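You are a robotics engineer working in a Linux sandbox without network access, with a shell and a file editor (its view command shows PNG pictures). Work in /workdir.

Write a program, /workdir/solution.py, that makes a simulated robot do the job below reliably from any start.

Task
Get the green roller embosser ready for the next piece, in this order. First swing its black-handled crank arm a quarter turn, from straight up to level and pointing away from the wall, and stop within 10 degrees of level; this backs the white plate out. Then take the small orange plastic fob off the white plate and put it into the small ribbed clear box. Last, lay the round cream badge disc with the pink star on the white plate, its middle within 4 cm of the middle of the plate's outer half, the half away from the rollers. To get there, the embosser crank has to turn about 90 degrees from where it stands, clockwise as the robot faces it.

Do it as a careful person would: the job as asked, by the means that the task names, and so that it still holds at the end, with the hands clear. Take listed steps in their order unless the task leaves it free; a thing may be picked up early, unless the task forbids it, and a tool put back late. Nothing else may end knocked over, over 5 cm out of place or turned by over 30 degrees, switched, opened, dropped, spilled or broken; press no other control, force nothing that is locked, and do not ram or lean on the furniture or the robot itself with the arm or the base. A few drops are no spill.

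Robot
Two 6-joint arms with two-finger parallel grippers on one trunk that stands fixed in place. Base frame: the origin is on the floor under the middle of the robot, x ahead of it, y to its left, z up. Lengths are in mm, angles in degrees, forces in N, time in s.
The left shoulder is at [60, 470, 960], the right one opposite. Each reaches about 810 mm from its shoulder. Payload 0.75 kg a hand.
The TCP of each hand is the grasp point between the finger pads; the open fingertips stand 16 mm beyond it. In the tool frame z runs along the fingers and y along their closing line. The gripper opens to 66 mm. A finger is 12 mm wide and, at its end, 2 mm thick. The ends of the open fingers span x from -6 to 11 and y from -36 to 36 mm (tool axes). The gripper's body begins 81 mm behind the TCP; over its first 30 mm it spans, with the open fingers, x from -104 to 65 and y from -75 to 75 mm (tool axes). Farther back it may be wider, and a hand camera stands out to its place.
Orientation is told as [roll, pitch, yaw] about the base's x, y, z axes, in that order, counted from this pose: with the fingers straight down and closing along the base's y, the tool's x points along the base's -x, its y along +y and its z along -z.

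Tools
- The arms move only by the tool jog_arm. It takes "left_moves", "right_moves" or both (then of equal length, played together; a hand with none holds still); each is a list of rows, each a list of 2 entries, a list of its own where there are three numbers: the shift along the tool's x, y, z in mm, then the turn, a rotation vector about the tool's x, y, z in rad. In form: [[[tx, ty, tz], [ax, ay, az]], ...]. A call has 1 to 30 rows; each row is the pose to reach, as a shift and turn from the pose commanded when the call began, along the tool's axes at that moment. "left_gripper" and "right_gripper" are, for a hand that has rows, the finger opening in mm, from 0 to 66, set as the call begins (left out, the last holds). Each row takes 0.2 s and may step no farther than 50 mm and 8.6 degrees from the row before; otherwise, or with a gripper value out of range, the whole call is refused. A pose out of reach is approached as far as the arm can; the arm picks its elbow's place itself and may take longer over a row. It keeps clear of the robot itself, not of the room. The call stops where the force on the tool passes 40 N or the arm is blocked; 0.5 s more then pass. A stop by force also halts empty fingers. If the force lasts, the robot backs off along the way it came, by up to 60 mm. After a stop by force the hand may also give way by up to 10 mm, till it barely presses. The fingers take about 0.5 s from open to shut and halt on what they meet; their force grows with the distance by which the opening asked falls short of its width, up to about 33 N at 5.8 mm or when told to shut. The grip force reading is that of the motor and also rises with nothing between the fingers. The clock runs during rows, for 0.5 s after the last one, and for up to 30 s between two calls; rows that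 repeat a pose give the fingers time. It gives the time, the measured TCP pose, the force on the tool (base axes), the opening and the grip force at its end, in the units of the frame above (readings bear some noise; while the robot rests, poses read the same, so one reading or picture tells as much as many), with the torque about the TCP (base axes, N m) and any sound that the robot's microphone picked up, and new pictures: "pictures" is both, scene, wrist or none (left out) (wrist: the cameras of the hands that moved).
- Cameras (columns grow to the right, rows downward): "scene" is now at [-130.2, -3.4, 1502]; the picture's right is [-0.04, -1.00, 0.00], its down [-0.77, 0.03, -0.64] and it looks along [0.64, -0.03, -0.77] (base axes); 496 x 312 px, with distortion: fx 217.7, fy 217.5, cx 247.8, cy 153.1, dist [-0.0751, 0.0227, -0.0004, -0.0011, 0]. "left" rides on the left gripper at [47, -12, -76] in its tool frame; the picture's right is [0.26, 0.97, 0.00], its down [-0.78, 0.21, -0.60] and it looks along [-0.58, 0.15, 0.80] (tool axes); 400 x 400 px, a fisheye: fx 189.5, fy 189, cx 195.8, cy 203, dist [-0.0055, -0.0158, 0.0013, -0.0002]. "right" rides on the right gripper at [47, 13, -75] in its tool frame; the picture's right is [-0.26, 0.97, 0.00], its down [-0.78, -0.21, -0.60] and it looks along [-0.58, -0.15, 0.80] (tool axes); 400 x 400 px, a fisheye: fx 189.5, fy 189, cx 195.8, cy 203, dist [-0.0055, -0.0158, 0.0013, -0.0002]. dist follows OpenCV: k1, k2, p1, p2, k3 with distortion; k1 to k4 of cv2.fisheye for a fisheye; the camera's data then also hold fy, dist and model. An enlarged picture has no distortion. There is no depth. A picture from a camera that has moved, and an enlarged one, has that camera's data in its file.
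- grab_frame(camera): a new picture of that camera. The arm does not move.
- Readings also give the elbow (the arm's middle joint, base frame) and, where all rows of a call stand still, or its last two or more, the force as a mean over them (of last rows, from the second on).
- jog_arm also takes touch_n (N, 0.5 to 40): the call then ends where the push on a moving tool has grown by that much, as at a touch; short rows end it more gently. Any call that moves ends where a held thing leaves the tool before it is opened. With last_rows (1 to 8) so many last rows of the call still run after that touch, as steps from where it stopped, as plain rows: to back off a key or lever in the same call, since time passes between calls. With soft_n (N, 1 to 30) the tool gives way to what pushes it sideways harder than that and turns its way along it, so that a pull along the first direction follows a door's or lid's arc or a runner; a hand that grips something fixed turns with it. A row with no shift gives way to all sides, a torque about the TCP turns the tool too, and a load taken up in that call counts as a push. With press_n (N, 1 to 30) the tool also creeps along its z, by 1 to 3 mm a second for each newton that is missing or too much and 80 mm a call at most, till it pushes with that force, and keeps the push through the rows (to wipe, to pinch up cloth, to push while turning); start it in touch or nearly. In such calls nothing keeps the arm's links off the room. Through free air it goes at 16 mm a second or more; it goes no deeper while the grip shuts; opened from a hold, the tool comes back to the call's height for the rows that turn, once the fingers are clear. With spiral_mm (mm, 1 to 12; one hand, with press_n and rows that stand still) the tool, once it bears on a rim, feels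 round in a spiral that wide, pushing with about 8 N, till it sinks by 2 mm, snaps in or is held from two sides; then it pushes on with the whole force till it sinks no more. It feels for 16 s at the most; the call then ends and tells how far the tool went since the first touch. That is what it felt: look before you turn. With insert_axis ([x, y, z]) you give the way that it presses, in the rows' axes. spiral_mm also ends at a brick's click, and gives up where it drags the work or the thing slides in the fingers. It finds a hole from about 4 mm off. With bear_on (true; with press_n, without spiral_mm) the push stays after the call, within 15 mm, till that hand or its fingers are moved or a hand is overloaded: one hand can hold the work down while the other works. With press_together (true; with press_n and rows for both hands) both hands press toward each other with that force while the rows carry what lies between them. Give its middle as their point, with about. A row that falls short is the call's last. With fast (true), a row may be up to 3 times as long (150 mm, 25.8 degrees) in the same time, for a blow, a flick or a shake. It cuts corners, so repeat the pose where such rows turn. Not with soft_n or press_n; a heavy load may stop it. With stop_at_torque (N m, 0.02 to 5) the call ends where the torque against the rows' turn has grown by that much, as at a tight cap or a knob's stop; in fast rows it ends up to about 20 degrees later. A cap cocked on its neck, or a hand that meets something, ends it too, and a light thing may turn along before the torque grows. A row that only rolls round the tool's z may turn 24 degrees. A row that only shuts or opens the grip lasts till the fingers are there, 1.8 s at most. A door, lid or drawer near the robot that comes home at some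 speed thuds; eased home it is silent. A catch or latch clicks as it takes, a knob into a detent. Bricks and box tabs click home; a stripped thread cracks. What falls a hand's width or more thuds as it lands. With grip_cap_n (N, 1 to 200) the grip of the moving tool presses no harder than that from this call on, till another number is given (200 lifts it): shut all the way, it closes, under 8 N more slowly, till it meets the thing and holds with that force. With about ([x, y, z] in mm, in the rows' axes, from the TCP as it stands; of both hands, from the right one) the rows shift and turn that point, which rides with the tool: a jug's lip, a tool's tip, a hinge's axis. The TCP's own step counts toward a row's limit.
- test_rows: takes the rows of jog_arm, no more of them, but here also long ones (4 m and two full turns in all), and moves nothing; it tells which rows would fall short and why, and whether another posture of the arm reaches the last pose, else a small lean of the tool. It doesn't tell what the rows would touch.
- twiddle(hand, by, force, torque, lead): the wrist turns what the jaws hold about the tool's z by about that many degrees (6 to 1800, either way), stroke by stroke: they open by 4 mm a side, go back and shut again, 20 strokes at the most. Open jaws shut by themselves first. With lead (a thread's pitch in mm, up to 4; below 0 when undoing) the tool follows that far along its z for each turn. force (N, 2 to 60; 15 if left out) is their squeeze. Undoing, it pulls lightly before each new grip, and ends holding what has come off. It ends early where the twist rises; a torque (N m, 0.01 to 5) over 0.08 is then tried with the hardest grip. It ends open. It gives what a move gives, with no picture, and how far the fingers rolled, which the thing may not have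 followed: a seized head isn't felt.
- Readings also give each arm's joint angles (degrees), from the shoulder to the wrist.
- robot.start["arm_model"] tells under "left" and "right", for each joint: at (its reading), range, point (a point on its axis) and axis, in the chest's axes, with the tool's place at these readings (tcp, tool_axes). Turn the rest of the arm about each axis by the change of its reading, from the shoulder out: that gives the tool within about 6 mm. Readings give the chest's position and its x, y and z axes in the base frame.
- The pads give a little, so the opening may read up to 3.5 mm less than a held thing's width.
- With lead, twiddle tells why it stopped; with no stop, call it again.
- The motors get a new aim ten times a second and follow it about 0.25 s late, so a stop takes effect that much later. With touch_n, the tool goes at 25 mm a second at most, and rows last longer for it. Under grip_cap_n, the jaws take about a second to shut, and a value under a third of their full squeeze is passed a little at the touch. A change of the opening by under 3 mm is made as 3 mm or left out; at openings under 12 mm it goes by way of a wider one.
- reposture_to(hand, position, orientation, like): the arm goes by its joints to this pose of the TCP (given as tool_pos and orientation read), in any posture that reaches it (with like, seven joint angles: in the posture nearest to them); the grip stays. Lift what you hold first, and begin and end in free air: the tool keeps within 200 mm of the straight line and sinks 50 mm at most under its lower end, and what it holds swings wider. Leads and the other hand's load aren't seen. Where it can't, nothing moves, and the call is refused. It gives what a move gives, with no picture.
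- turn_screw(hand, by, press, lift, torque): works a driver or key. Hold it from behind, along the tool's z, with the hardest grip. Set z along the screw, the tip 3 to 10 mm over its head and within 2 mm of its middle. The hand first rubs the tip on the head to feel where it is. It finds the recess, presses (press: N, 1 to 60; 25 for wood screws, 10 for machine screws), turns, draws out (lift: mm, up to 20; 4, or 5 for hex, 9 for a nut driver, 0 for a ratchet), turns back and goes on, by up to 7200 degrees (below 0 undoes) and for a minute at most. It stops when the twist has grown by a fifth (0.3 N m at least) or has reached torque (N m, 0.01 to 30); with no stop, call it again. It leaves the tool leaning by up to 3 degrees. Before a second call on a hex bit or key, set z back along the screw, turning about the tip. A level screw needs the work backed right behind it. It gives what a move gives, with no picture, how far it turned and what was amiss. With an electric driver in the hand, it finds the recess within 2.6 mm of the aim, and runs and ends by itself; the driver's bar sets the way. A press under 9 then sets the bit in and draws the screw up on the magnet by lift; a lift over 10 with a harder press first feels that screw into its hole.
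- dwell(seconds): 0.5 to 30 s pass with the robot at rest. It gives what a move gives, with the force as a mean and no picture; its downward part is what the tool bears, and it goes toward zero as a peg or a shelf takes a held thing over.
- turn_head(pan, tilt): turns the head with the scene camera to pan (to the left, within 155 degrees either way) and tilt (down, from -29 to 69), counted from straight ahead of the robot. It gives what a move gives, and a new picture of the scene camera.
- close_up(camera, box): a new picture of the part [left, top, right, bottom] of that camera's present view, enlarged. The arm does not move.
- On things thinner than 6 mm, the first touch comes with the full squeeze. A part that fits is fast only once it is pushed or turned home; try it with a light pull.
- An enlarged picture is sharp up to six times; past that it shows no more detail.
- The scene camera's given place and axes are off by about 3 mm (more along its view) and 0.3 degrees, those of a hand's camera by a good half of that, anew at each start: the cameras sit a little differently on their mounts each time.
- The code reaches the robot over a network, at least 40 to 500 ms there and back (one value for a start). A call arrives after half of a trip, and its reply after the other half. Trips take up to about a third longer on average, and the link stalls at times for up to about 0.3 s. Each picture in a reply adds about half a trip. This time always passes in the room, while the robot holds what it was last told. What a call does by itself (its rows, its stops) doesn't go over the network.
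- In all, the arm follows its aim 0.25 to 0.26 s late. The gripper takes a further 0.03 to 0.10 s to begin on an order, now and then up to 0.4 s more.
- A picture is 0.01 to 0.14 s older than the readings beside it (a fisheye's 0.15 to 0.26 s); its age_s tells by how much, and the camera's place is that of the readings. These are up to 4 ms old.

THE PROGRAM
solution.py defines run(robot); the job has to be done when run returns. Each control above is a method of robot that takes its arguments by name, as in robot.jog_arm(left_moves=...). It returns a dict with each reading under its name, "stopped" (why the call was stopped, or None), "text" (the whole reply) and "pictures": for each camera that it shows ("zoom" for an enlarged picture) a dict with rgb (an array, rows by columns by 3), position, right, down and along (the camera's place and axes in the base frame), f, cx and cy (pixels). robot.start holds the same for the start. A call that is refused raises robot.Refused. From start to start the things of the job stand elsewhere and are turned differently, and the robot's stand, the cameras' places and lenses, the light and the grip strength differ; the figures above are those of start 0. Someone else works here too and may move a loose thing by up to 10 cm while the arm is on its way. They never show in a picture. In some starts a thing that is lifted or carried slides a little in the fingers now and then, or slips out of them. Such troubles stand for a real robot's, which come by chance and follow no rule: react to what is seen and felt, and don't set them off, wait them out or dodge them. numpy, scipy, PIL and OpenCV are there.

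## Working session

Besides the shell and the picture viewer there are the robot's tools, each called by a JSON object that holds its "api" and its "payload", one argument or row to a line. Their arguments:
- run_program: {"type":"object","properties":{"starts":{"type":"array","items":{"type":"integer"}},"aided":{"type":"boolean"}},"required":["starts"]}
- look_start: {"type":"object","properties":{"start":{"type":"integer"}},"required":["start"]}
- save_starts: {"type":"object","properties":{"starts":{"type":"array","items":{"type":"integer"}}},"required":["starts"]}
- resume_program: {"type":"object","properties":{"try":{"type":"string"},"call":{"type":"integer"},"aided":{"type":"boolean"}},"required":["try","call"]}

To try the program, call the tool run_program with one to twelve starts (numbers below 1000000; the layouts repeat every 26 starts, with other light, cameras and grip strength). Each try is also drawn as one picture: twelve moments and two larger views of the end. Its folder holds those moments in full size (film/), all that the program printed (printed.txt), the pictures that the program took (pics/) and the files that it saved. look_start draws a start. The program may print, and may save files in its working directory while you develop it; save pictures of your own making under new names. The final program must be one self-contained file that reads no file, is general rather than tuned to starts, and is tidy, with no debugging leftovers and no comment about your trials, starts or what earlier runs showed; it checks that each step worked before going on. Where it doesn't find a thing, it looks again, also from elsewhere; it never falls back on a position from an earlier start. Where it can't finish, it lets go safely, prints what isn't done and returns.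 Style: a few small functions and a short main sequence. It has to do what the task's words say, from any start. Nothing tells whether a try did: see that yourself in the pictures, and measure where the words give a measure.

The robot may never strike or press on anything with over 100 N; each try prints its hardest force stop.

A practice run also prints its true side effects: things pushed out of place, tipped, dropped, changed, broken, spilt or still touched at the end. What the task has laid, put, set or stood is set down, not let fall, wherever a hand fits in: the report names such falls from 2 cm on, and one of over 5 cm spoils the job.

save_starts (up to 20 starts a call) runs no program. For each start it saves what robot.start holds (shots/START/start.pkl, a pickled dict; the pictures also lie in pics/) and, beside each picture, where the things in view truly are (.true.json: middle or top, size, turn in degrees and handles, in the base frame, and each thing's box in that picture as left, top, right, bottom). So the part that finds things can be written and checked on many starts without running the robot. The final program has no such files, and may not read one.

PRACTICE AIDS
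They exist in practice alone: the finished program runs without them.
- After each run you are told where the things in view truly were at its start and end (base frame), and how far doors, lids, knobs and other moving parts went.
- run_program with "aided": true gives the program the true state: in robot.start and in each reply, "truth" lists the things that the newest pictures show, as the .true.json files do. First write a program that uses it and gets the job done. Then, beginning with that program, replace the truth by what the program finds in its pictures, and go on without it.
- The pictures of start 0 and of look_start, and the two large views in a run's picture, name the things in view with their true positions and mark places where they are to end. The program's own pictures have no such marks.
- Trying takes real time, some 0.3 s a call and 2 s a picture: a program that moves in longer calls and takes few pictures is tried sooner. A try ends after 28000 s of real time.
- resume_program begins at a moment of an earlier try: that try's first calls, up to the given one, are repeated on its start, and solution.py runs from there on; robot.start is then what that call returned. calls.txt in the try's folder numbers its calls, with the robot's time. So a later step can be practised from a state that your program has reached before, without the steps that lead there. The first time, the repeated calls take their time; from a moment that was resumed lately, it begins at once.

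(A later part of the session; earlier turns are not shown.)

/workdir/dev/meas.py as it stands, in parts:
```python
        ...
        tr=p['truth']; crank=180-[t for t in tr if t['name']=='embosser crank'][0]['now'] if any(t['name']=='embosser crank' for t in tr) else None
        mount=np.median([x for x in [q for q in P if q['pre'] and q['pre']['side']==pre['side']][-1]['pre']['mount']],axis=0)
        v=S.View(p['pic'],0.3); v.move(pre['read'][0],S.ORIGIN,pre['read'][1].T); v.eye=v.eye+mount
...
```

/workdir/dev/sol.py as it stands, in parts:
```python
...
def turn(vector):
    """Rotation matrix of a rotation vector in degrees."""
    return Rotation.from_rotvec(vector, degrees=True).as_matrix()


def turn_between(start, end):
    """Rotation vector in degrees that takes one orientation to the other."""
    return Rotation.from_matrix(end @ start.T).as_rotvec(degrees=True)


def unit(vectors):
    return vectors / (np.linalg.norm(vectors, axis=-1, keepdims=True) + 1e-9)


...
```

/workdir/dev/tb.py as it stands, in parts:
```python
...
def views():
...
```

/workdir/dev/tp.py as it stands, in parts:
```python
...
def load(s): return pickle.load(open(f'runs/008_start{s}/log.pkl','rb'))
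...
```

```bash
cd /workdir; sed -i "s/\['pre'\]\['mount'\]\],axis=0)/['pre']['mount']] or [np.zeros(3)],axis=0)/" dev/meas.py; python3 - <<'E'
import pickle,numpy as np
np.set_printoptions(precision=1,suppress=True,linewidth=200)
for s in (0,5,6,8):
    P=pickle.load(open(f'runs/013_start{s}/views.pkl','rb'))
    for side in('left','right'):
        q=[p for p in P if p['pre'] and p['pre']['side']==side]
        if q: m=q[-1]['pre']['mount']; print(s,side,len(q),len(m),np.median(m,0) if m else None, np.std(m,0) if m else None)
E
python3 dev/meas.py runs/013_start{0,5,6,8} > dev/meas.txt; grep start5 dev/meas.txt | cut -c9-; grep start8 dev/meas.txt | head -34 | cut -c9-
```

```text
0 left 57 11 [-1.4  1.8  1.9] [0.6 0.6 0.5]
0 right 1 0 None None
5 left 27 16 [-0.4  3.   1.5] [0.5 0.5 0.5]
6 left 21 13 [ 1.  -0.3 -0.7] [0.3 0.2 0.5]
6 right 10 1 [-0.5 -0.7  2.5] [0. 0. 0.]
8 left 47 25 [ 0.5 -1.2 -2.9] [0.4 0.2 0.5]
8 view    l [ -45.  -125.2  248. ] [-4.  -6.5 -4.5 -2.   0.6  0.2] sd [1.3 1.  0.5 0.2 0.3 0.1] 173 0.47 d [-0.2  0.  -0.3]
10 crank  l [127.6  46.4 256.8] [ 4.1  1.7  2.7 -3.  -0.9  0.7] sd [0.7 0.6 0.5 0.3 0.2 0.2] 105 0.36 d [-1.1  3.4  2.1]
12 crank  l [138.6  21.5 234.4] [ 4.7  0.   2.3 -1.6 -0.5  1. ] sd [0.4 0.3 0.4 0.2 0.2 0.2] 96 0.38 d [-0.3  1.1  0.6]
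14 crank  l [147.2   5.6 209.6] [ 5.2 -0.1  1.7 -1.6 -0.4  1.2] sd [0.3 0.2 0.3 0.2 0.2 0.2] 85 0.41 d [-0.1  1.4 -0.1]
19 view   l [153.2 -53.5 170.8] [-2.3 -4.5  2.5 -0.8  1.2  0.5] sd [0.5 1.4 2.4 0.8 0.4 0.5] 37 0.52 d [-1.1 -6.   0.5]
21 view   l [153.4 -56.6 160. ] [-1.8 -3.2 -2.4  0.4  1.4  0.6] sd [0.7 2.5 3.6 1.1 0.3 0.5] 36 0.46 d [ 0.1 -3.4 -4. ]
24 crank  l [143.9 -62.4 222.9] [-0.8 -3.9 -5.7 -2.4  1.7 -0.1] sd [0.4 0.2 0.5 0.2 0.2 0.2] 116 0.37 d [ 0.1 -0.5 -3.2]
26 crank  l [127.1 -24.9 223.9] [ 3.  -0.4  2.6 -1.7 -0.2  0.9] sd [0.5 0.4 0.5 0.2 0.2 0.1] 103 0.3 d [-1.5  1.6  3.2]
28 crank  l [134.9 -41.7 212.1] [ 3.6 -0.7  1.6 -1.5  0.1  1.1] sd [0.4 0.2 0.5 0.2 0.2 0.1] 97 0.32 d [-0.9  0.3  1.8]
30 crank  l [142.  -53.7 173.8] [ 3.6 -0.3  0.4 -1.4  0.2  1.3] sd [0.2 0.1 0.3 0.2 0.1 0.1] 94 0.47 d [-0.6 -0.3  0.9]
35 view   l [155.3 -72.4 119.8] [-1.3 -0.2 -2.8 -2.9  1.4  0.5] sd [0.7 3.  1.4 1.6 0.3 0.4] 33 0.52 d [-0.5 -0.3 -1. ]
37 view   l [155.6 -70.3 115.9] [-1.   1.7 -4.7 -1.8  1.4  0.6] sd [1.  5.1 2.  3.1 0.5 0.5] 31 0.36 d [-0.2  1.6 -2.6]
40 crank  l [142.9 -78.1 181.7] [-1.7 -4.2 -3.7 -1.3  1.4  0.2] sd [0.4 0.7 0.5 0.6 0.2 0.2] 111 0.36 d [-0.6 -0.8 -1.5]
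45 fob    l [  -3.8 -132.4   97. ] [-1.4 -5.  -4.4 -2.2  1.1  0.9] sd [0.3 0.3 0.3 0.2 0.2 0.1] 164 0.33 d [-0.7  0.5  0. ]
47 fob    l [   4.1 -136.7   71.2] [-0.8 -5.1 -4.4 -2.   0.9  1.1] sd [0.2 0.2 0.2 0.2 0.2 0.1] 151 0.43 d [-0.5  0.2  0. ]
49 fob    l [  -0.3 -133.6   47.3] [-1.1 -5.4 -4.9 -1.7  0.9  1.3] sd [0.1 0.2 0.2 0.2 0.2 0.1] 132 0.55 d [-0.2 -0.2 -0.1]
53 fob    l [   0.1 -132.7   32.9] [-1.  -5.3 -5.2 -1.6  0.8  1.6] sd [0.1 0.2 0.2 0.1 0.2 0.2] 114 0.56 d [-0.3  0.   0.1]
63 box    l [  71.1 -275.1   61.6] [-0.9 -5.7 -4.4 -1.8  1.7  0.3] sd [1.3 5.  6.7 5.  1.5 0.4] 32 0.45 d [-0.2 -0.3  0.2]
65 box    l [  71.5 -279.1   26.9] [-1.1 -6.8 -5.1 -1.6  1.2  0.5] sd [11.8  6.  50.5 24.4 10.3  3.7] 16 0.35 d [-0.3  0.2  0.2]
67 box    l [  68.5 -276.1   19.1] [-1.3 -6.5 -4.8 -1.8  1.2  0.4] sd [10.7  2.1 39.2 17.6  8.6  3.4] 16 0.4 d [-0.4  0.3 -0.4]
78 badge  l [ -93.  -263.8   65.7] [-3.1 -4.4 -6.7 -1.7  1.   0.8] sd [0.4 0.7 0.5 0.5 0.3 0.1] 117 0.39 d [ 1.9  0.7 -0.4]
80 badge  l [ -87.1 -273.9   39.7] [-1.5 -4.7 -6.4 -0.8  1.5  1. ] sd [0.3 0.4 0.4 0.5 0.3 0.1] 111 0.47 d [ 3.7 -0.5  0. ]
82 badge  l [ -90.1 -270.3   16.6] [-1.2 -4.  -6.1 -0.9  1.7  1.2] sd [0.2 0.2 0.3 0.4 0.3 0.1] 101 0.42 d [ 4.6 -0.3  0.3]
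86 badge  l [ -89.2 -269.1    0.4] [-1.  -3.5 -5.9 -1.5  1.4  1.4] sd [0.1 0.1 0.2 0.3 0.3 0.1] 96 0.44 d [ 5.  -1.   0.4]
97 plate  l [   4.3 -136.6   43. ] [-1.3 -5.4 -4.7 -1.5  0.8  1.3] sd [0.4 0.3 0.2 0.2 0.3 0.1] 72 0.59 d [ 0.7 -0.7  0.3]
99 plate  l [   3.2 -134.4   41.7] [-2.2 -5.2 -5.2 -1.7  0.   1.1] sd [0.5 0.4 0.3 0.2 0.3 0.2] 65 0.49 d [-0.4 -0.6 -0.2]
101 plate l [  -1.6 -132.7   38.8] [-2.3 -5.4 -5.3 -1.8  0.2  1.1] sd [0.4 0.3 0.3 0.2 0.3 0.2] 69 0.53 d [-0.4 -0.5 -0.3]
8 view    l [ -28.6 -123.1  246.5] [13.6 -5.4 -1.4  5.2 -3.7 -3.1] sd [0.7 0.8 0.5 0.2 0.2 0.1] 182 0.28 d [-0.1 -1.6 -0.7]
10 crank  l [112.2  30.5 234. ] [ 2.6 -9.7 -9.2  7.4 -1.3 -4.4] sd [0.6 0.3 0.5 0.1 0.2 0.2] 114 0.34 d [-10.6  -7.8  -4.3]
12 crank  l [122.7  17.4 229.9] [  2.3 -10.8  -9.3   7.4  -1.3  -4.5] sd [0.5 0.3 0.5 0.1 0.2 0.1] 106 0.34 d [-10.9  -8.   -4.7]
14 crank  l [134.8   2.1 204.5] [  1.7 -11.8 -10.3   7.4  -1.4  -4.7] sd [0.3 0.2 0.3 0.1 0.2 0.1] 100 0.45 d [-11.5  -8.1  -6.2]
25 crank  l [111.8 -20.1 241.4] [  3.4 -11.5  -8.4   7.6  -1.8  -4.1] sd [0.6 0.3 0.5 0.1 0.2 0.1] 130 0.35 d [-3.5 -6.8  0.4]
27 crank  l [129.4 -33.8 202.6] [  2.2 -11.8  -8.8   7.4  -1.8  -4.6] sd [0.3 0.2 0.4 0.1 0.1 0.1] 110 0.43 d [-4.5 -5.5 -0.8]
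29 crank  l [140.8 -47.1 192.9] [  2.1 -12.1  -9.2   7.4  -1.9  -4.6] sd [0.3 0.2 0.3 0.2 0.2 0.1] 99 0.42 d [-5.3 -5.  -1.7]
40 crank  l [122.  -71.  223.8] [ 9.  -8.3  5.2  7.4 -2.4 -3. ] sd [0.6 0.5 0.6 0.3 0.2 0.2] 125 0.34 d [ 1.  -3.  11.7]
42 crank  l [138.1 -81.2 175.3] [ 8.6 -8.6  3.   7.8 -2.5 -3.7] sd [0.4 0.3 0.5 0.4 0.2 0.2] 113 0.29 d [ 1.1 -1.7  9.2]
44 crank  l [147.2 -73.1 149.2] [ 8.3 -8.   2.4  7.5 -2.3 -4.2] sd [0.2 0.1 0.3 0.4 0.2 0.2] 105 0.42 d [1.4 0.1 8.2]
49 view   l [159.3 -67.4 128.2] [ 9.6 -1.7  2.6  6.4 -1.8 -4. ] sd [0.5 2.8 1.8 1.5 0.3 0.5] 35 0.3 d [1.5 5.5 8.3]
52 crank  l [149.4 -75.9 204.2] [ 8.6 -8.7  4.7  7.8 -2.1 -2.6] sd [0.5 0.7 0.6 0.6 0.2 0.2] 111 0.35 d [ 0.1 -2.3  4.9]
57 fob    l [   0.1 -122.1  102.7] [ 9.2 -3.7 -4.2  4.9 -3.2 -5.2] sd [0.3 0.3 0.3 0.2 0.2 0.1] 170 0.45 d [-0.5 -0.3  0.3]
59 fob    l [   1.2 -133.8   69. ] [ 8.4 -4.3 -4.6  5.1 -3.2 -5.6] sd [0.2 0.2 0.2 0.2 0.2 0.1] 145 0.58 d [-0.5 -0.3  0.2]
61 fob    l [   1.5 -135.5   49.1] [ 8.  -4.3 -4.8  4.9 -3.2 -5.9] sd [0.1 0.2 0.2 0.2 0.2 0.2] 115 0.6 d [0.1 0.1 0.3]
63 fob    l [  -1.8 -130.    40.7] [ 7.7 -4.  -5.4  4.8 -3.  -6. ] sd [0.1 0.3 0.2 0.2 0.2 0.2] 97 0.36 d [0.5 0.4 0.3]
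65 fob    l [  -2.2 -128.2   42.7] [ 7.6 -4.  -5.3  4.8 -3.1 -5.9] sd [0.1 0.2 0.2 0.2 0.2 0.2] 110 0.48 d [0.6 0.3 0.3]
67 fob    l [   0.6 -131.1   49.4] [ 7.8 -4.2 -5.2  4.9 -3.2 -5.7] sd [0.1 0.2 0.2 0.2 0.2 0.2] 110 0.46 d [ 0.5 -0.1  0.2]
69 fob    l [   3.1 -132.7   47.2] [ 7.7 -4.1 -5.2  4.8 -3.2 -5.8] sd [0.1 0.3 0.2 0.2 0.2 0.2] 108 0.53 d [0.7 0.1 0.2]
76 fob    l [   3.2 -127.   108.2] [ 9.2 -3.7 -4.3  5.1 -3.3 -5.1] sd [0.4 0.3 0.3 0.2 0.2 0.1] 172 0.4 d [ 0.1 -0.3  0.1]
78 fob    l [   2.6 -132.8   70.7] [ 8.  -3.9 -4.7  5.1 -3.2 -5.6] sd [0.2 0.2 0.2 0.2 0.2 0.1] 149 0.59 d [-0.1 -0.1  0.1]
80 fob    l [  -0.4 -131.7   46.6] [ 7.8 -4.1 -5.3  4.8 -3.2 -5.9] sd [0.1 0.2 0.2 0.2 0.2 0.2] 107 0.49 d [0.3 0.5 0.1]
83 fob    l [  -1.  -130.6   33.9] [ 7.6 -4.2 -5.3  4.8 -2.9 -6.2] sd [0.1 0.3 0.2 0.2 0.2 0.2] 92 0.29 d [0.6 0.9 0.2]
93 box    l [  68.5 -274.1   76.2] [ 4.3 -5.2 -3.9  5.1 -2.7 -3.9] sd [41.7 18.2 54.8 13.3 23.5  2.7] 14 0.2 d [-1.6  0.8  0.7]
95 box    l [  65.2 -274.5   41.7] [ 0.3 -4.7 -3.4  5.2 -2.4 -4.9] sd [18.9 16.4 43.8 36.9 13.6  2.1] 13 0.21 d [-5.   0.1  0.6]
100 box   l [  79.9 -281.9   65.5] [ 2.  -5.9 -3.7  5.3 -2.7 -4.2] sd [37.5 41.9 77.3 47.8 32.5  6.9] 8 0.22 d [-2.   0.2  0.4]
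104 box   l [  64.5 -284.    77.2] [ 3.5 -6.  -2.9  5.5 -3.  -3.8] sd [52.1 45.8 69.8 42.8 30.7  4.3] 11 0.18 d [0.9 0.  1.5]
106 box   l [  58.5 -269.1   18.1] [-0.2 -4.4 -7.   4.4 -3.6 -5. ] sd [6.6 2.3 6.7 3.7 5.6 1.1] 15 0.26 d [-2.8  1.7 -2.5]
113 box   l [  56.1 -312.9   86.9] [ 3.8 -7.8 -5.   4.7 -3.2 -5.2] sd [90.9 28.7 22.3 17.  28.4 16.7] 5 0.49 d [ 1.2 -1.3  0.1]
117 box   l [  65.1 -269.6   72.4] [ 2.6 -5.2 -3.6  5.1 -2.5 -4.5] sd [30.  13.1 39.   9.6 16.3  1.8] 16 0.21 d [-0.   0.3  1.6]
119 box   l [  60.5 -266.7   45.2] [ 1.  -4.8 -5.2  4.7 -2.7 -5.1] sd [14.1  4.7 15.7  5.5  9.5  1.2] 16 0.23 d [-2.3  0.1  1. ]
124 box   l [  73.9 -282.2   72.7] [ 2.  -7.  -6.6  5.1 -2.9 -4.7] sd [47.9 44.6 73.  44.5 36.9  6.9] 8 0.09 d [-0.1 -0.1 -0.3]
141 fob   l [   2.4 -126.4  109.6] [ 8.7 -3.4 -3.9  5.  -3.3 -5. ] sd [0.4 0.3 0.3 0.2 0.2 0.1] 174 0.39 d [-0.1 -0.1  0. ]
143 fob   l [   3.2 -133.5   69. ] [ 8.1 -4.5 -5.   5.1 -3.3 -5.6] sd [0.2 0.2 0.2 0.2 0.2 0.1] 148 0.59 d [-0.2 -0.1 -0.1]
```

```bash
cd /workdir; cat > dev/jm.py <<'E'
import sys,pickle,numpy as np
sys.path.insert(0,'dev'); from sol_v1 import *
np.set_printoptions(precision=1,suppress=True,linewidth=200)
def joints(tip,axes,side):
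    sh=np.array([60,470 if side=='left' else -470,960.]); w=tip-216*axes[:,2]; d=w-sh; r=np.linalg.norm(d)
    across=unit(np.cross(Z,d)); a=np.arccos(np.clip((306**2+r*r-300**2)/(2*306*r),-1,1))
    el=sh+306*turn(-np.degrees(a)*across)@unit(d); fore=unit(w-el)
    return [(sh,Z),(sh,across),(el,across),(w,fore),(w,unit(np.cross(fore,axes[:,2]))),(w,axes[:,2])]
def design(m,opt):
    tip,axes=m['read']; js=joints(tip,axes,m['side'])
    cols=[np.r_[np.radians(np.cross(a,tip-p)),a] for p,a in js]; sd=[opt.get('j',1.5)]*3+[opt.get('w',3)]*3
    for k in range(3): cols.append(np.eye(6)[k]); sd.append(opt.get('b',5))
    for k in range(3):
        cols.append(np.r_[np.radians(np.cross(np.eye(3)[k],tip-m['frame'][:3])),np.eye(3)[k]]); sd.append(0.3)
    if opt.get('t'):
        for k in range(3): cols.append(np.r_[axes[:,k],0,0,0]); sd.append(opt['t'])
        for k in range(3): cols.append(np.r_[np.radians(np.cross(axes[:,k],100*axes[:,2])),axes[:,k]]); sd.append(opt.get('tr',0.3))
    if opt.get('g'):
        com=tip-130*axes[:,2]
        for k in (1,2,3,4):
            p,a=js[k]; lev=np.cross(com-p,-Z)@a/(300 if k<3 else 50)
            cols.append(cols[k]*lev); sd.append(opt['g'])
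    if opt.get('s'):
        com=tip-130*axes[:,2]+(-30*axes[:,0])
        for k in (3,4,5):
            p,a=js[k]; lev=np.tanh(np.cross(com-p,-Z)@a/5)
            cols.append(cols[k]*lev); sd.append(opt['s'])
    return np.array(cols).T*sd
D=pickle.load(open('dev/meas.pkl','rb'))
def test(opt,verbose=False):
    errs=[]
    for run,res in D.items():
        for side in('left','right'):
            ms=[m for m in res if m['side']==side and m['n']>60]
            if not ms: continue
            n=design(ms[0],opt).shape[1]; th=np.zeros(n); P=np.eye(n); last=None
            for m in ms:
                A=design(m,opt); R=np.linalg.inv(m['L'])*3+np.diag(opt.get('n',[1,1,1,.3,.3,.3]))**2
                r=m['e']-A@th; S=A@P@A.T+R; K=P@A.T@np.linalg.inv(S); th=th+K@r; P=P-K@A@P
                if last is not None and np.linalg.norm(m['read'][0]-last['read'][0])+2*np.linalg.norm(turn_between(m['read'][1],last['read'][1]))>50:
                    errs.append(np.r_[r,m['e']-last['e']])
                    if verbose: print(run[-6:],m['tag'].ljust(18),'pred err',r,'sd',np.sqrt(np.diag(A@P@A.T)),'hold err',m['e']-last['e'])
                last=m
            if verbose: print('theta',th)
    e=np.array(errs); print(opt,'rms',np.sqrt((e**2).mean(0)).round(2))
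if __name__=='__main__':
    for opt in ({},{'t':2},{'g':1},{'s':.7},{'g':1,'t':2},{'g':1,'t':2,'s':.7},{'j':.7},{'j':.7,'g':.5,'t':1}): test(opt)
    test({'g':1},True)
E
python3 dev/jm.py
```

```text
{} rms [2.2 1.8 2.4 0.7 0.6 0.5 4.  3.1 4.4 0.9 1.  1.1]
{'t': 2} rms [2.3 1.8 2.3 0.7 0.6 0.5 4.  3.1 4.4 0.9 1.  1.1]
{'g': 1} rms [2.3 1.8 2.4 0.7 0.6 0.5 4.  3.1 4.4 0.9 1.  1.1]
{'s': 0.7} rms [2.2 1.8 2.4 0.7 0.6 0.5 4.  3.1 4.4 0.9 1.  1.1]
{'g': 1, 't': 2} rms [2.3 1.8 2.4 0.7 0.6 0.5 4.  3.1 4.4 0.9 1.  1.1]
{'g': 1, 't': 2, 's': 0.7} rms [2.3 1.8 2.3 0.7 0.6 0.5 4.  3.1 4.4 0.9 1.  1.1]
{'j': 0.7} rms [2.2 1.9 2.3 0.7 0.6 0.5 4.  3.1 4.4 0.9 1.  1.1]
{'j': 0.7, 'g': 0.5, 't': 1} rms [2.2 1.9 2.3 0.7 0.6 0.5 4.  3.1 4.4 0.9 1.  1.1]
start0 10 crank handle    pred err [ 1.6 -0.   0.7 -1.2  0.9 -0.4] sd [1.3 1.2 1.1 0.4 0.4 0.3] hold err [ 5.6  4.7  5.6 -1.4 -1.5  0.6]
start0 26 crank handle    pred err [-0.5 -2.1  2.3 -0.4  0.4 -0.3] sd [0.8 0.9 1.2 0.3 0.3 0.3] hold err [-4.8 -2.6 -7.2 -0.2  1.4 -1.4]
start0 28 crank handle    pred err [-0.4 -0.1  1.9  0.5  0.  -0. ] sd [0.6 0.6 0.6 0.2 0.2 0.2] hold err [ 2.9  1.9  7.8  0.5 -1.   1.2]
start0 44 crank handle    pred err [-1.4 -1.8  0.5  1.3 -0.1 -0.2] sd [0.6 0.6 0.8 0.2 0.2 0.2] hold err [-5.5 -3.5 -5.   0.7  0.4 -1.2]
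start0 49 fob             pred err [-0.6 -0.8 -1.8  0.1  0.1  0. ] sd [0.7 0.7 0.7 0.2 0.2 0.1] hold err [ 0.6 -1.   1.9 -0.8  0.3  0.9]
start0 108 box            pred err [ 0.8  0.2 -2.3 -0.6 -0.2 -0.2] sd [0.7 0.4 1.1 0.2 0.1 0.1] hold err [ 0.8  1.9 -0.5 -0.7  0.  -1.2]
start0 150 view           pred err [ 7.4 -2.   2.7 -0.3  1.6  2. ] sd [0.5 0.7 0.6 0.1 0.1 0.1] hold err [ 5.5 -5.1  4.7  0.4  1.9  1.9]
start0 154 view           pred err [-0.3  0.   1.2  0.3  0.1  0.1] sd [0.4 0.4 0.4 0.1 0.1 0.1] hold err [-6.3  5.8 -4.2  0.2 -1.9 -1.4]
start0 161 view           pred err [-4.2 -0.4  0.  -0.5 -1.2  0.5] sd [0.5 0.7 0.5 0.1 0.1 0.1] hold err [-5.1 -4.1  1.7 -0.4 -0.9 -0.2]
start0 165 view           pred err [-0.7 -0.4  1.7  0.4 -0.1 -0.2] sd [0.3 0.4 0.4 0.1 0.1 0.1] hold err [ 4.7  3.6 -1.1  0.5  0.7 -0. ]
start0 172 view           pred err [-5.   1.6 -0.5 -0.6 -1.3  0.1] sd [0.5 0.6 0.5 0.1 0.1 0.1] hold err [-5.5 -1.7  0.7 -0.7 -0.8 -0.3]
start0 176 view           pred err [-0.1 -0.4  1.   0.4  0.1  0. ] sd [0.3 0.4 0.4 0.1 0.1 0.1] hold err [ 6.1  1.9 -1.3  0.8  1.   0.4]
start0 183 view           pred err [-3.1  0.6 -1.4 -0.2 -0.9  0.2] sd [0.4 0.6 0.5 0.1 0.1 0.1] hold err [-4.1 -2.8  0.4 -0.4 -0.6 -0.4]
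start0 187 view           pred err [-0.6 -0.8  1.5  0.5  0.   0. ] sd [0.3 0.4 0.4 0.1 0.1 0.1] hold err [3.6 2.4 0.1 0.5 0.5 0.4]
start0 194 view           pred err [ 0.9  0.2  1.  -0.5  0.1  1. ] sd [0.4 0.6 0.4 0.1 0.1 0.1] hold err [ 0.3 -2.9  2.3 -0.8  0.5  0.4]
start0 198 view           pred err [-0.7 -0.9  1.6  0.5 -0.1 -0.1] sd [0.3 0.3 0.4 0.1 0.1 0.1] hold err [-0.3  2.9 -2.1  0.7 -0.5 -0.5]
start0 205 view           pred err [-2.8  1.1 -2.1 -0.1 -0.8  0. ] sd [0.4 0.6 0.4 0.1 0.1 0.1] hold err [-3.2 -1.9 -0.8 -0.3 -0.3 -0.4]
start0 209 view           pred err [-0.7 -0.5  1.7  0.4 -0.  -0.1] sd [0.3 0.3 0.3 0.1 0.1 0.1] hold err [3.2 2.3 1.  0.3 0.3 0.4]
start0 216 view           pred err [ 5.2 -1.2  1.3 -0.2  1.1  1.8] sd [0.4 0.5 0.4 0.1 0.1 0.1] hold err [ 4.7 -4.7  2.3 -0.4  1.6  1.3]
start0 220 view           pred err [-1.9 -2.3  3.   1.  -0.3  0. ] sd [0.3 0.3 0.3 0.1 0.1 0.1] hold err [-5.8  3.  -1.1  0.9 -1.8 -1.1]
start0 227 view           pred err [-0.6  2.6 -2.8 -0.1 -0.2 -0.2] sd [0.4 0.5 0.4 0.1 0.1 0.1] hold err [ 0.3  0.8 -2.9 -0.8  0.5 -0.7]
start0 231 view           pred err [-0.4 -0.5  1.1  0.3  0.1 -0. ] sd [0.3 0.3 0.3 0.1 0.1 0.1] hold err [ 1.2  1.   0.9  0.1 -0.   0.7]
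start0 238 view           pred err [-2.3 -1.2 -2.4  0.5 -0.6  0.4] sd [0.4 0.5 0.4 0.1 0.1 0.1] hold err [-2.9 -4.6 -0.7  0.5 -0.3 -0.1]
start0 246 view           pred err [-2.1 -2.8  3.9  1.2 -0.5  0.1] sd [0.3 0.3 0.3 0.1 0.1 0.1] hold err [ 1.2  2.3  3.6  0.5 -0.3  0.3]
start0 253 view           pred err [ 0.8  2.1 -0.2 -0.7  0.   0.5] sd [0.4 0.5 0.4 0.1 0.1 0.1] hold err [ 1.8  0.9 -1.4 -1.6  0.9 -0.1]
theta [ 0.8  0.5  0.7 -0.9 -0.2  0.1  0.4  0.6  0.8 -0.   1.1 -0.1 -0.3 -1.5  0.1  0.6]
theta [-0.4 -0.  -0.   0.5  0.2 -1.   0.4 -0.1  0.1 -0.   0.2  0.2 -0.  -0.   0.   0. ]
start5 10 crank handle    pred err [ 1.6  4.5  3.7 -1.2 -0.4 -0.6] sd [1.3 1.2 1.1 0.4 0.4 0.3] hold err [ 8.   8.2  7.2 -1.  -1.4  0.5]
start5 24 crank handle    pred err [ 0.3  0.7  0.7 -0.2  0.9 -0.2] sd [0.7 0.9 1.1 0.3 0.3 0.3] hold err [-5.9 -3.8 -7.4 -0.8  2.1 -1.3]
start5 26 crank handle    pred err [-0.9  0.5  1.6  0.3  0.1 -0.1] sd [0.7 0.5 0.6 0.2 0.2 0.2] hold err [ 3.7  3.5  8.3  0.7 -1.8  1. ]
start5 40 crank handle    pred err [-0.6 -0.8  1.7  0.9  0.1 -0.1] sd [0.5 0.6 0.8 0.2 0.2 0.2] hold err [-5.3 -3.8 -4.1  0.1  1.2 -1. ]
start5 45 fob             pred err [-0.3 -0.7 -1.9 -0.2 -0.2 -0.1] sd [0.7 0.7 0.7 0.2 0.2 0.2] hold err [ 0.3 -0.8 -0.7 -0.9 -0.3  0.6]
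start5 78 badge           pred err [-0.7  0.9 -2.4 -0.2 -0.7 -0.2] sd [0.7 0.6 0.7 0.2 0.1 0.1] hold err [-2.1  0.9 -1.5 -0.   0.2 -0.7]
start5 97 plate           pred err [-0.6 -1.  -0.1  0.2 -0.1 -0. ] sd [0.4 0.3 0.4 0.1 0.1 0.1] hold err [-0.3 -1.9  1.2 -0.  -0.6 -0.1]
theta [ 0.5  0.8  0.1 -0.8 -0.3  0.3 -0.3 -0.1  0.2  0.1 -1.1  0.2 -0.2 -0.6  0.1  0.7]
start6 10 crank handle    pred err [-5.2 -0.5 -0.7  1.1  0.2  0.4] sd [1.2 1.1 1.1 0.3 0.4 0.3] hold err [-4.9 -0.9  1.2 -0.3 -0.5  0.1]
start6 26 crank handle    pred err [-3.8 -6.8  0.5  1.8 -1.4 -0.2] sd [0.9 0.9 1.2 0.3 0.3 0.3] hold err [-1.3 -4.9 -0.7  1.7 -1.6 -0.2]
start6 28 crank handle    pred err [-1.2 -0.2  1.8  0.2 -0.2  0.1] sd [0.6 0.6 0.6 0.2 0.2 0.2] hold err [ 0.2  4.8  2.6 -1.5  1.4  0.2]
start6 40 crank handle    pred err [-2.5 -2.8  1.   1.5 -0.8  0.3] sd [0.6 0.6 0.9 0.2 0.2 0.2] hold err [-1.8 -3.7 -0.1  1.2 -1.6 -0.2]
start6 84 badge           pred err [-2.4 -0.8 -6.8 -0.3 -1.3 -0.2] sd [0.9 0.7 0.9 0.2 0.2 0.1] hold err [ 1.1  2.7 -5.  -0.6 -0.3 -0.1]
start6 86 badge           pred err [-1.3 -1.6 -2.1  0.1 -0.7 -0.4] sd [0.7 0.5 0.7 0.2 0.2 0.1] hold err [-0.2 -0.2  0.8  0.3  0.7 -0.2]
start6 109 plate          pred err [ 0.6 -0.1 -0.8 -0.2  0.2  0.4] sd [0.5 0.5 0.5 0.1 0.1 0.1] hold err [-1.  -0.7  3.2  0.9  1.8  2.2]
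theta [ 0.2 -0.2  0.5 -0.1 -0.2 -0.6 -0.7  0.2  2.7 -0.5 -0.2  0.2  0.7 -0.3 -0.1  0.2]
start6 47 fob             pred err [-2.   0.3 -0.9 -0.7  0.  -0.4] sd [1.  1.  1.  0.3 0.3 0.3] hold err [-3.8 -1.6 -3.4  0.1 -0.6 -0.3]
start6 68 box             pred err [-3.6 -3.5  8.7 -1.7  0.  -0.7] sd [0.8 0.9 0.8 0.2 0.2 0.2] hold err [-2.8 -2.2 10.5 -1.8  0.3 -0.7]
theta [ 0.1 -0.2 -0.  -0.1  0.1 -0.2 -0.2  0.2  0.9 -0.7  0.1 -0.2  0.3  0.   0.2 -0.2]
start8 10 crank handle    pred err [-1.7 -3.2  1.5  0.8  0.3  0. ] sd [1.2 1.1 1.1 0.3 0.3 0.3] hold err [-11.   -4.3  -7.8   2.2   2.5  -1.3]
start8 25 crank handle    pred err [ 0.4 -0.2  1.1  0.4  0.2  0.3] sd [0.7 0.5 0.6 0.2 0.2 0.2] hold err [ 1.7  0.4  1.9  0.2 -0.4  0.6]
start8 40 crank handle    pred err [-0.9 -1.1  3.7  0.8  0.  -0. ] sd [0.6 0.7 0.9 0.2 0.3 0.3] hold err [ 6.9  3.8 14.4 -0.  -0.5  1.5]
start8 42 crank handle    pred err [-0.4 -1.   1.3  1.1 -0.   0.1] sd [0.5 0.6 0.8 0.2 0.2 0.2] hold err [-0.5 -0.3 -2.1  0.4 -0.1 -0.6]
start8 52 crank handle    pred err [-0.8 -1.8  0.7  1.2  0.1  0.3] sd [0.5 0.5 0.7 0.2 0.2 0.2] hold err [ 0.3 -0.8  2.4  0.3  0.2  1.6]
start8 57 fob             pred err [ 1.  -0.6 -0.7 -0.6 -0.2  0.2] sd [0.7 0.7 0.6 0.2 0.2 0.1] hold err [ 0.5  5.  -8.9 -2.9 -1.1 -2.6]
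start8 76 fob             pred err [-0.5  0.6  0.1 -0.2 -0.   0. ] sd [0.3 0.4 0.3 0.1 0.1 0.1] hold err [ 1.4  0.4  0.9  0.2 -0.1  0.8]
start8 141 fob            pred err [-1.   0.9  0.6 -0.2 -0.   0.1] sd [0.3 0.3 0.3 0.1 0.1 0.1] hold err [ 1.   0.7  1.5  0.2 -0.4  1.2]
start8 177 box            pred err [ 3.4  1.  -4.8  0.7  0.5  0.6] sd [0.7 0.4 1.1 0.1 0.1 0.1] hold err [ 4.4 -1.6  0.9  1.2 -0.7  3.2]
start8 227 fob            pred err [ 0.1  0.6  0.2 -0.2  0.1  0. ] sd [0.3 0.3 0.2 0.1 0.1 0.1] hold err [-2.2  2.3  0.2 -1.1  0.5 -2.2]
theta [-0.8  1.3 -0.   1.8  0.1  0.8  0.7 -2.   1.2  2.1  0.3  0.4 -0.5 -0.7  0.3  0.8]
{'g': 1} rms [2.3 1.8 2.4 0.7 0.6 0.5 4.  3.1 4.4 0.9 1.  1.1]
```

```bash
cd /workdir; awk '/HOMED box/{p=1} p' runs/013_start0/log.txt | cut -c1-220 | head -12 | sed 's/ rot\[[^]]*\]//'; grep -B6 'HOMED box' runs/013_start0/log.txt | cut -c1-200 | sed 's/ rot\[[^]]*\]//'; grep -h TRUE runs/013_start5/log.txt | grep crank | sed 's/ lag.*TRUE//' | cut -c1-100
```

```text
  HOMED box cost 9.6 lean 15 heading -82 tip[  63.2 -268.7    8.5]
LOWER_INTO_BOX
  #142 t201 l tip[  66.9 -272.    25.7] lag[ 0.9 -0.6  4. ] w29.2 f[ 4.3 -5.5  6. ] g15.1 s568 TRUE pre[  68. -272.   26.]y-82t8
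  #143 t203 l tip[  64.5 -268.9    9.2] lag[ 2.1 -0.8  0.6] w29.2 f[ 14.5 -16.8   6.4] g14.9 s562 TRUE pre[  65. -269.   10.]y-82t3
RELEASE
  #144 t205 l tip[  64.3 -268.5    8.8] lag[ 2.  -0.4  0.2] w33.5 f[ 15.5 -17.3   8.2] g0.0 s562 TRUE pre[  64. -268.   10.]y-82t2 rib[  62. -269.   27.]y-87t2
  #145 t208 l tip[  59.6 -263.5   50.5] lag[ -4.8   5.  -31.3] w33.5 f[ 0.   0.3 -9.5] g0.1 s572 TRUE pre[  58. -264.   52.]y-83t1 rib[  57. -266.   69.]y-88t1
  #146 t213 l tip[-96.7 130.7 337.7] lag[-0.1  1.4 -6.5] w33.5 f[ 1.8 -1.5 -9.1] g0.0 s454 TRUE pre[-99. 125. 337.]y-2t16 rib[-94. 123. 352.]y-7t16
  #147 t214 l tip[-93.6 134.  346.4] lag[-3.1  3.1 -0.8] w33.5 f[-10.3   2.7 -12.6] g0.0 s463 TRUE pre[-95. 128. 346.]y-2t17 rib[-90. 127. 361.]y-7t17
#148 SURVEY frame[376.6 250.7 800.8   0. ] crank 98.3 plate -84.3 fob unseen box unseen badge[ -90.2 -269.6    0.    -7. ]0.94 
OVERVIEW
  #149 t223 l tip[ -42.1 -116.6  249.7] lag[-2.1  3.4 -0.3] w33.5 f[-8.9 13.7 -6.9] g0.0 s497 TRUE pre[ -30. -128.  247.]y-40t6 rib[ -45. -122.  266.]y-46t6
  #136 t192 l tip[  63.4 -275.4   45.4] lag[-0.8  2.9 -9.2] w29.2 f[ 12.3 -14.1   2.6] g15.2 s575 TRUE pre[  63. -275.   48.]y-82t7
  #137 LOOK box[  63.2 -269.2    0.     2.8] sc0.25 tip[  63.5 -275.7   45.5] shift[6.6 1.1 3.1] twist[-2.   2.4  1.1]
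  #138 t195 l tip[  61.1 -269.1   23.9] lag[ -2.9   3.  -13.8] w29.2 f[ 14.6 -18.6  -1.3] g15.6 s568 TRUE pre[  61. -269.   24.]y-82t6
  #139 LOOK box[  64.4 -269.9    0.     5.1] sc0.18 tip[  60.7 -268.8   24.1] shift[6.2 1.4 3.4] twist[-2.1  2.4  1.2]
  #140 t198 l tip[  64.6 -270.3   33.1] lag[-2.7  2.7 -9.2] w29.2 f[-8.2  9.4 -1.9] g15.7 s571 TRUE pre[  65. -270.   33.]y-82t7
  #141 LOOK box[  63.2 -268.7    0.     2.8] sc0.23 tip[  64.5 -270.1   32.8] shift[6.1 1.6 3. ] twist[-2.2  2.4  1.1]
  HOMED box cost 9.6 lean 15 heading -82 tip[  63.2 -268.7    8.5]
  #1 t2 l tip[ 281.3  379.1 1143.1] crank 0.0 pre[   0. -105.   35.]y-90t0 rib[  70. -275.   25.]y-9
  #17 t28 l tip[155.1  -8.5 191.3] crank -0.8
  #18 t32 l tip[160.8 -50.5 170. ] crank 47.1 pre[   0. -119.   35.]y-90t0
  #20 t34 l tip[154.  -51.8 164.4] crank 52.3 pre[   0. -121.   35.]y-90t0
  #22 t35 l tip[151.5 -54.6 162.2] crank 52.6
  #34 t55 l tip[160.9 -72.3 122.1] crank 90.3 pre[   0. -133.   35.]y-90t0
  #36 t57 l tip[155.8 -72.  118.9] crank 91.7
  #54 t89 l tip[  -1.4 -132.7   31.8] crank 95.1 pre[  -2. -134.   36.]y-90t0
  #55 t91 l tip[  -5.5 -127.7   44.9] crank 95.2 pre[  -6. -129.   49.]y-90t2
```

```bash
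cd /workdir; grep -n -A16 PUT_BACK runs/013_start8/log.txt | cut -c1-210 | sed 's/ rot\[[^]]*\]//'; cat dev/tplan.py
```

```text
146:PUT_BACK
147-GLIDE
148-  #125 t210 l tip[  79.  -280.1   74.3] lag[ -0.7   1.2 -19. ] w29.1 f[ 16.8 -15.1  -3.3] g15.8 s576 TRUE pre[  75. -282.   69.]y-84t25
149-  #126 t211 l tip[  65.2 -257.9   78.1] lag[ -1.1  -1.2 -17.9] w29.1 f[ 21.5 -18.5  -3. ] g15.8 s564 TRUE pre[  62. -260.   74.]y-85t21
150-  #127 t213 l tip[  52.3 -232.1   78.4] lag[ -1.2  -2.8 -16.5] w29.1 f[ 18.2 -17.7  -2. ] g15.7 s552 TRUE pre[  50. -234.   76.]y-86t17
151-  #128 t214 l tip[  41.4 -205.5   78. ] lag[  1.   -2.7 -15.5] w29.1 f[ 18.8 -17.4  -2.8] g15.1 s540 TRUE pre[  40. -206.   77.]y-87t12
152-  #129 t216 l tip[  25.8 -179.7   80.1] lag[  0.8  -1.7 -12.4] w29.1 f[ 15.9 -16.1  -3.5] g15.3 s524 TRUE pre[  25. -180.   80.]y-87t9
153-  #130 t217 l tip[  13.5 -154.6   78. ] lag[  1.5  -0.5 -11.5] w29.1 f[ 17.  -14.2  -3.3] g15.3 s512 TRUE pre[  14. -155.   79.]y-88t4
154-  #131 t218 l tip[  -1.  -129.    79.2] lag[ 1.   1.4 -9.3] w29.1 f[ 12.7 -11.6  -3.4] g15.5 s500 TRUE pre[   1. -129.   82.]y-89t0
155-LAND
156-  #132 t221 l tip[   1.9 -131.7   56.9] lag[ 3.3  0.6 10.2] w29.1 f[ 2.7 -1.4  6.2] g16.2 s491 TRUE pre[   3. -132.   60.]y-89t2
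157-  #133 t223 l tip[  -0.4 -130.7   37.4] lag[ 3.4  0.8 10.1] w29.1 f[ 2.8 -2.3  6.3] g15.6 s484 TRUE pre[   0. -131.   41.]y-89t2
158-  #134 t224 l tip[  -0.8 -130.5   34.7] lag[3.  1.3 9.4] w29.1 f[-2.9  2.5  4. ] g15.6 s484 TRUE pre[   0. -131.   38.]y-89t2
159-RELEASE
160-  #135 t226 l tip[  -1.4 -131.4   33.4] lag[2.5 0.3 8.1] w66.0 f[-6.2  5.4  1.1] g0.1 s484 TRUE pre[   0. -131.   35.]y-90t0
161-  #136 t228 l tip[  -2.8 -130.    93.6] lag[ -1.4   1.4 -12.8] w66.0 f[ 0.6 -0.4 -9.5] g0.0 s503
162-  #137 t233 l tip[-145.7  138.6  341.1] lag[-2.4  2.5 -4. ] w66.0 f[ 0.6 -1.1 -8.5] g0.0 s463
--
243:PUT_BACK
244-GLIDE
245-  #208 t338 l tip[  57.1 -242.9   53.5] lag[ 1.9  1.7 -8.7] w29.1 f[ 20.6 -21.8   2.5] g14.8 s562 TRUE pre[  58. -245.   58.]y-35t12 rib[  65. -266.   34.]y-87t13
246-  #209 t339 l tip[  45.6 -227.7   58.9] lag[ -1.3   1.5 -18.1] w29.1 f[ 18.6 -21.8  -1.6] g14.9 s548 TRUE pre[  46. -229.   62.]y-43t10 rib[  60. -259.   25.]y-90t0
247-  #210 t340 l tip[  42.3 -213.7   71.7] lag[  0.4  -0.7 -14.8] w29.1 f[ 17.7 -18.4  -3.4] g15.2 s541 TRUE pre[  43. -215.   74.]y-51t9
248-  #211 t342 l tip[  32.4 -195.7   68.3] lag[  0.5  -0.9 -14.8] w29.1 f[ 17.3 -18.4  -2.9] g15.3 s530 TRUE pre[  33. -197.   71.]y-59t6
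249-  #212 t343 l tip[  24.5 -180.1   71.4] lag[  0.7  -1.4 -11.7] w29.1 f[ 15.9 -16.5  -3.6] g15.0 s521 TRUE pre[  25. -181.   74.]y-66t5
250-  #213 t345 l tip[  16.7 -162.1   69.4] lag[  1.3  -0.  -10.7] w29.1 f[ 13.6 -14.2  -3.5] g14.8 s513 TRUE pre[  17. -162.   72.]y-74t2
251-  #214 t346 l tip[   7.3 -148.    68. ] lag[  0.8  -0.5 -11.1] w29.1 f[ 15.9 -14.   -4.3] g14.5 s504 TRUE pre[   9. -148.   71.]y-82t1
252-  #215 t347 l tip[  -0.  -132.6   69.5] lag[ 1.1 -1.4 -9.9] w29.1 f[ 12.9 -12.6  -3.5] g14.6 s501 TRUE pre[   2. -132.   72.]y-89t2
253-LAND
254-  #216 t350 l tip[   2.3 -132.3   55.3] lag[ 3.7 -2.1  7.9] w29.1 f[ 4.4 -3.7  5. ] g14.9 s492 TRUE pre[   3. -132.   58.]y-90t1
255-  #217 t352 l tip[   0.  -130.5   38.8] lag[ 4.1 -1.   9.3] w29.1 f[-2.   1.5  3.9] g15.2 s485 TRUE pre[   1. -130.   42.]y-90t1
256-  #218 t353 l tip[  -0.4 -131.3   38. ] lag[ 4.1 -0.7 10.5] w29.1 f[ 0.7 -0.2  5.8] g14.9 s486 TRUE pre[   0. -131.   41.]y-90t1
257-  #219 t354 l tip[  -0.4 -131.3   35.7] lag[ 4.  -0.4 10.2] w29.1 f[-1.   0.4  4.7] g14.9 s485 TRUE pre[   0. -131.   39.]y-90t1
258-  #220 t355 l tip[  -0.9 -131.5   33.1] lag[ 3.5 -0.4  8.9] w29.1 f[-5.   4.6  3.3] g14.6 s485 TRUE pre[   0. -131.   36.]y-90t1
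259-RELEASE
import sys,time; sys.path.insert(0,'dev')
from sol import *
np.set_printoptions(precision=1,suppress=True,linewidth=170)
class R: start={f'{s}_{k}':v for s in('left','right') for k,v in(('tool_pos',[300,0,1200]),('orientation',[0,0,0]),('width',66))}
def hd(c): return f"cost {c.cost:4.1f} lean {c.lean:2d} head {np.degrees(np.arctan2(-c.axes[0,1],c.axes[1,1])):4.0f} z {c.tip[2]:4.1f}" if c else 'none'
for piv in ((460,200),(460,250),(460,300),(460,350),(510,250),(510,300),(510,350)):
    b=Bench(R); b.frame.pose=np.array([piv[0]-90,piv[1],800,0.]); b.plate.pose[1]=-82.5; b.handle.pose[3]=90
    b.fob.pose=np.array([0,-132.5,31,0.]); b.box.pose=np.array([70,-275,0,0.]); b.badge.pose=np.array([-90,-270,0,0.]); b.box.seen=True
    arms=[Arm(R,s,b) for s in('left','right')]; print(piv)
    for th in (b.fob,b.badge):
        for a in arms:
            t=time.time(); b.box.pose[0]=70; g=best_grasp(a,th)
            if not g: continue
            r=best_release(releases(a,th),g.lean); dt=time.time()-t; b.box.pose[0]=165
            print('  ',th.name,a.side[0],hd(g),'|',hd(r),'|',hd(best_release(releases(a,th),g.lean)) if th is b.fob else '',round(dt,1))
```

```bash
cd /workdir; sed -n '259,275p' runs/013_start8/log.txt | cut -c1-210 | sed 's/ rot\[[^]]*\]//'; grep -n "pre\[" runs/013_start8/log.txt | tail -4 | cut -c1-250
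```

```text
RELEASE
  #221 t357 l tip[  -0.2 -132.5   32.8] lag[ 4.1 -1.4  8.6] w65.8 f[-0.6  1.8  5.8] g0.1 s485 TRUE pre[   0. -131.   35.]y-90t0
  #222 t359 l tip[  -0.9 -129.9   90.2] lag[ -0.6   2.7 -15.6] w66.0 f[ 2.3 -3.4 -7. ] g0.1 s502 TRUE crank 83.5
  #223 t364 l tip[-146.4  138.2  341.3] lag[-3.1  2.1 -3.8] w66.0 f[ 1.  -1.6 -8.6] g0.1 s463
  #224 t366 l tip[-141.6  134.   341.7] lag[-5.   3.   2.2] w66.0 f[-4.2  2.4 -4.8] g0.1 s463
#225 SURVEY frame[424.  244.6 799.9   0.3] crank 82.7 plate -80.5 fob[  -0.4 -130.7   31.    -0.1]0.99 box[  61.1 -258.6    0.    -0.1]0.71 badge[ -89.8 -269.7    0.    -1.1]0.94 
PICK
  #226 t376 l tip[  -2.4 -128.4  106.2] lag[-2.   2.3  4.8] w66.0 f[-12.6  11.7  -0.8] g0.0 s505
  #227 LOOK fob[   0.2 -131.1   31.    -0.4] sc0.99 tip[   0.4 -127.   107.5] shift[ 9.6 -3.8 -4.4] twist[ 5.  -3.2 -5.1]
  #228 t379 l tip[   5.1 -133.6   72.5] lag[ 3.  -0.2 10.7] w66.0 f[ 2.7 -1.9  6.3] g0.1 s499 TRUE pre[ 31. -80.  35.]y-90t0
  #229 LOOK fob[ 31.3 -80.2  31.    0.7] sc0.99 tip[   4.3 -134.2   71.7] shift[ 8.8 -4.4 -5.1] twist[ 5.1 -3.1 -5.4]
!! home_in the fob is out of reach
!! pick the fob is out of reach
  #230 t384 l tip[-143.9  138.8  341.3] lag[-0.5  2.7 -3.8] w66.0 f[ 1.  -0.7 -8.7] g0.1 s463
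  #231 t386 l tip[-140.6  134.2  342.5] lag[-6.   2.5  2.5] w66.0 f[-6.   3.1 -8.3] g0.0 s464
#232 SURVEY frame[424.  244.6 799.9   0.3] crank 82.8 plate -80.5 fob[ 30.7 -79.8  31.   -0.2]0.99 box[  61.2 -258.5    0.     0.2]0.71 badge[ -89.8 -269.7    0.    -1.1]0.94 
#233 SURVEY frame[424.  244.6 799.9   0.3] crank 82.8 plate -80.4 fob[ 30.8 -79.7  31.    0. ]0.99 box[  61.2 -258.3    0.     0.4]0.71 badge[ -89.8 -269.6    0.    -1.2]0.94 
257:  #219 t354 l tip[  -0.4 -131.3   35.7] lag[ 4.  -0.4 10.2] rot[-0.3 -1.   0.3] w29.1 f[-1.   0.4  4.7] g14.9 s485 TRUE pre[   0. -131.   39.]y-90t1
258:  #220 t355 l tip[  -0.9 -131.5   33.1] lag[ 3.5 -0.4  8.9] rot[-0.1 -0.9  0.3] w29.1 f[-5.   4.6  3.3] g14.6 s485 TRUE pre[   0. -131.   36.]y-90t1
260:  #221 t357 l tip[  -0.2 -132.5   32.8] lag[ 4.1 -1.4  8.6] rot[-0.3 -1.1  0.4] w65.8 f[-0.6  1.8  5.8] g0.1 s485 TRUE pre[   0. -131.   35.]y-90t0
268:  #228 t379 l tip[   5.1 -133.6   72.5] lag[ 3.  -0.2 10.7] rot[-0.6 -1.1  0.5] w66.0 f[ 2.7 -1.9  6.3] g0.1 s499 TRUE pre[ 31. -80.  35.]y-90t0
```

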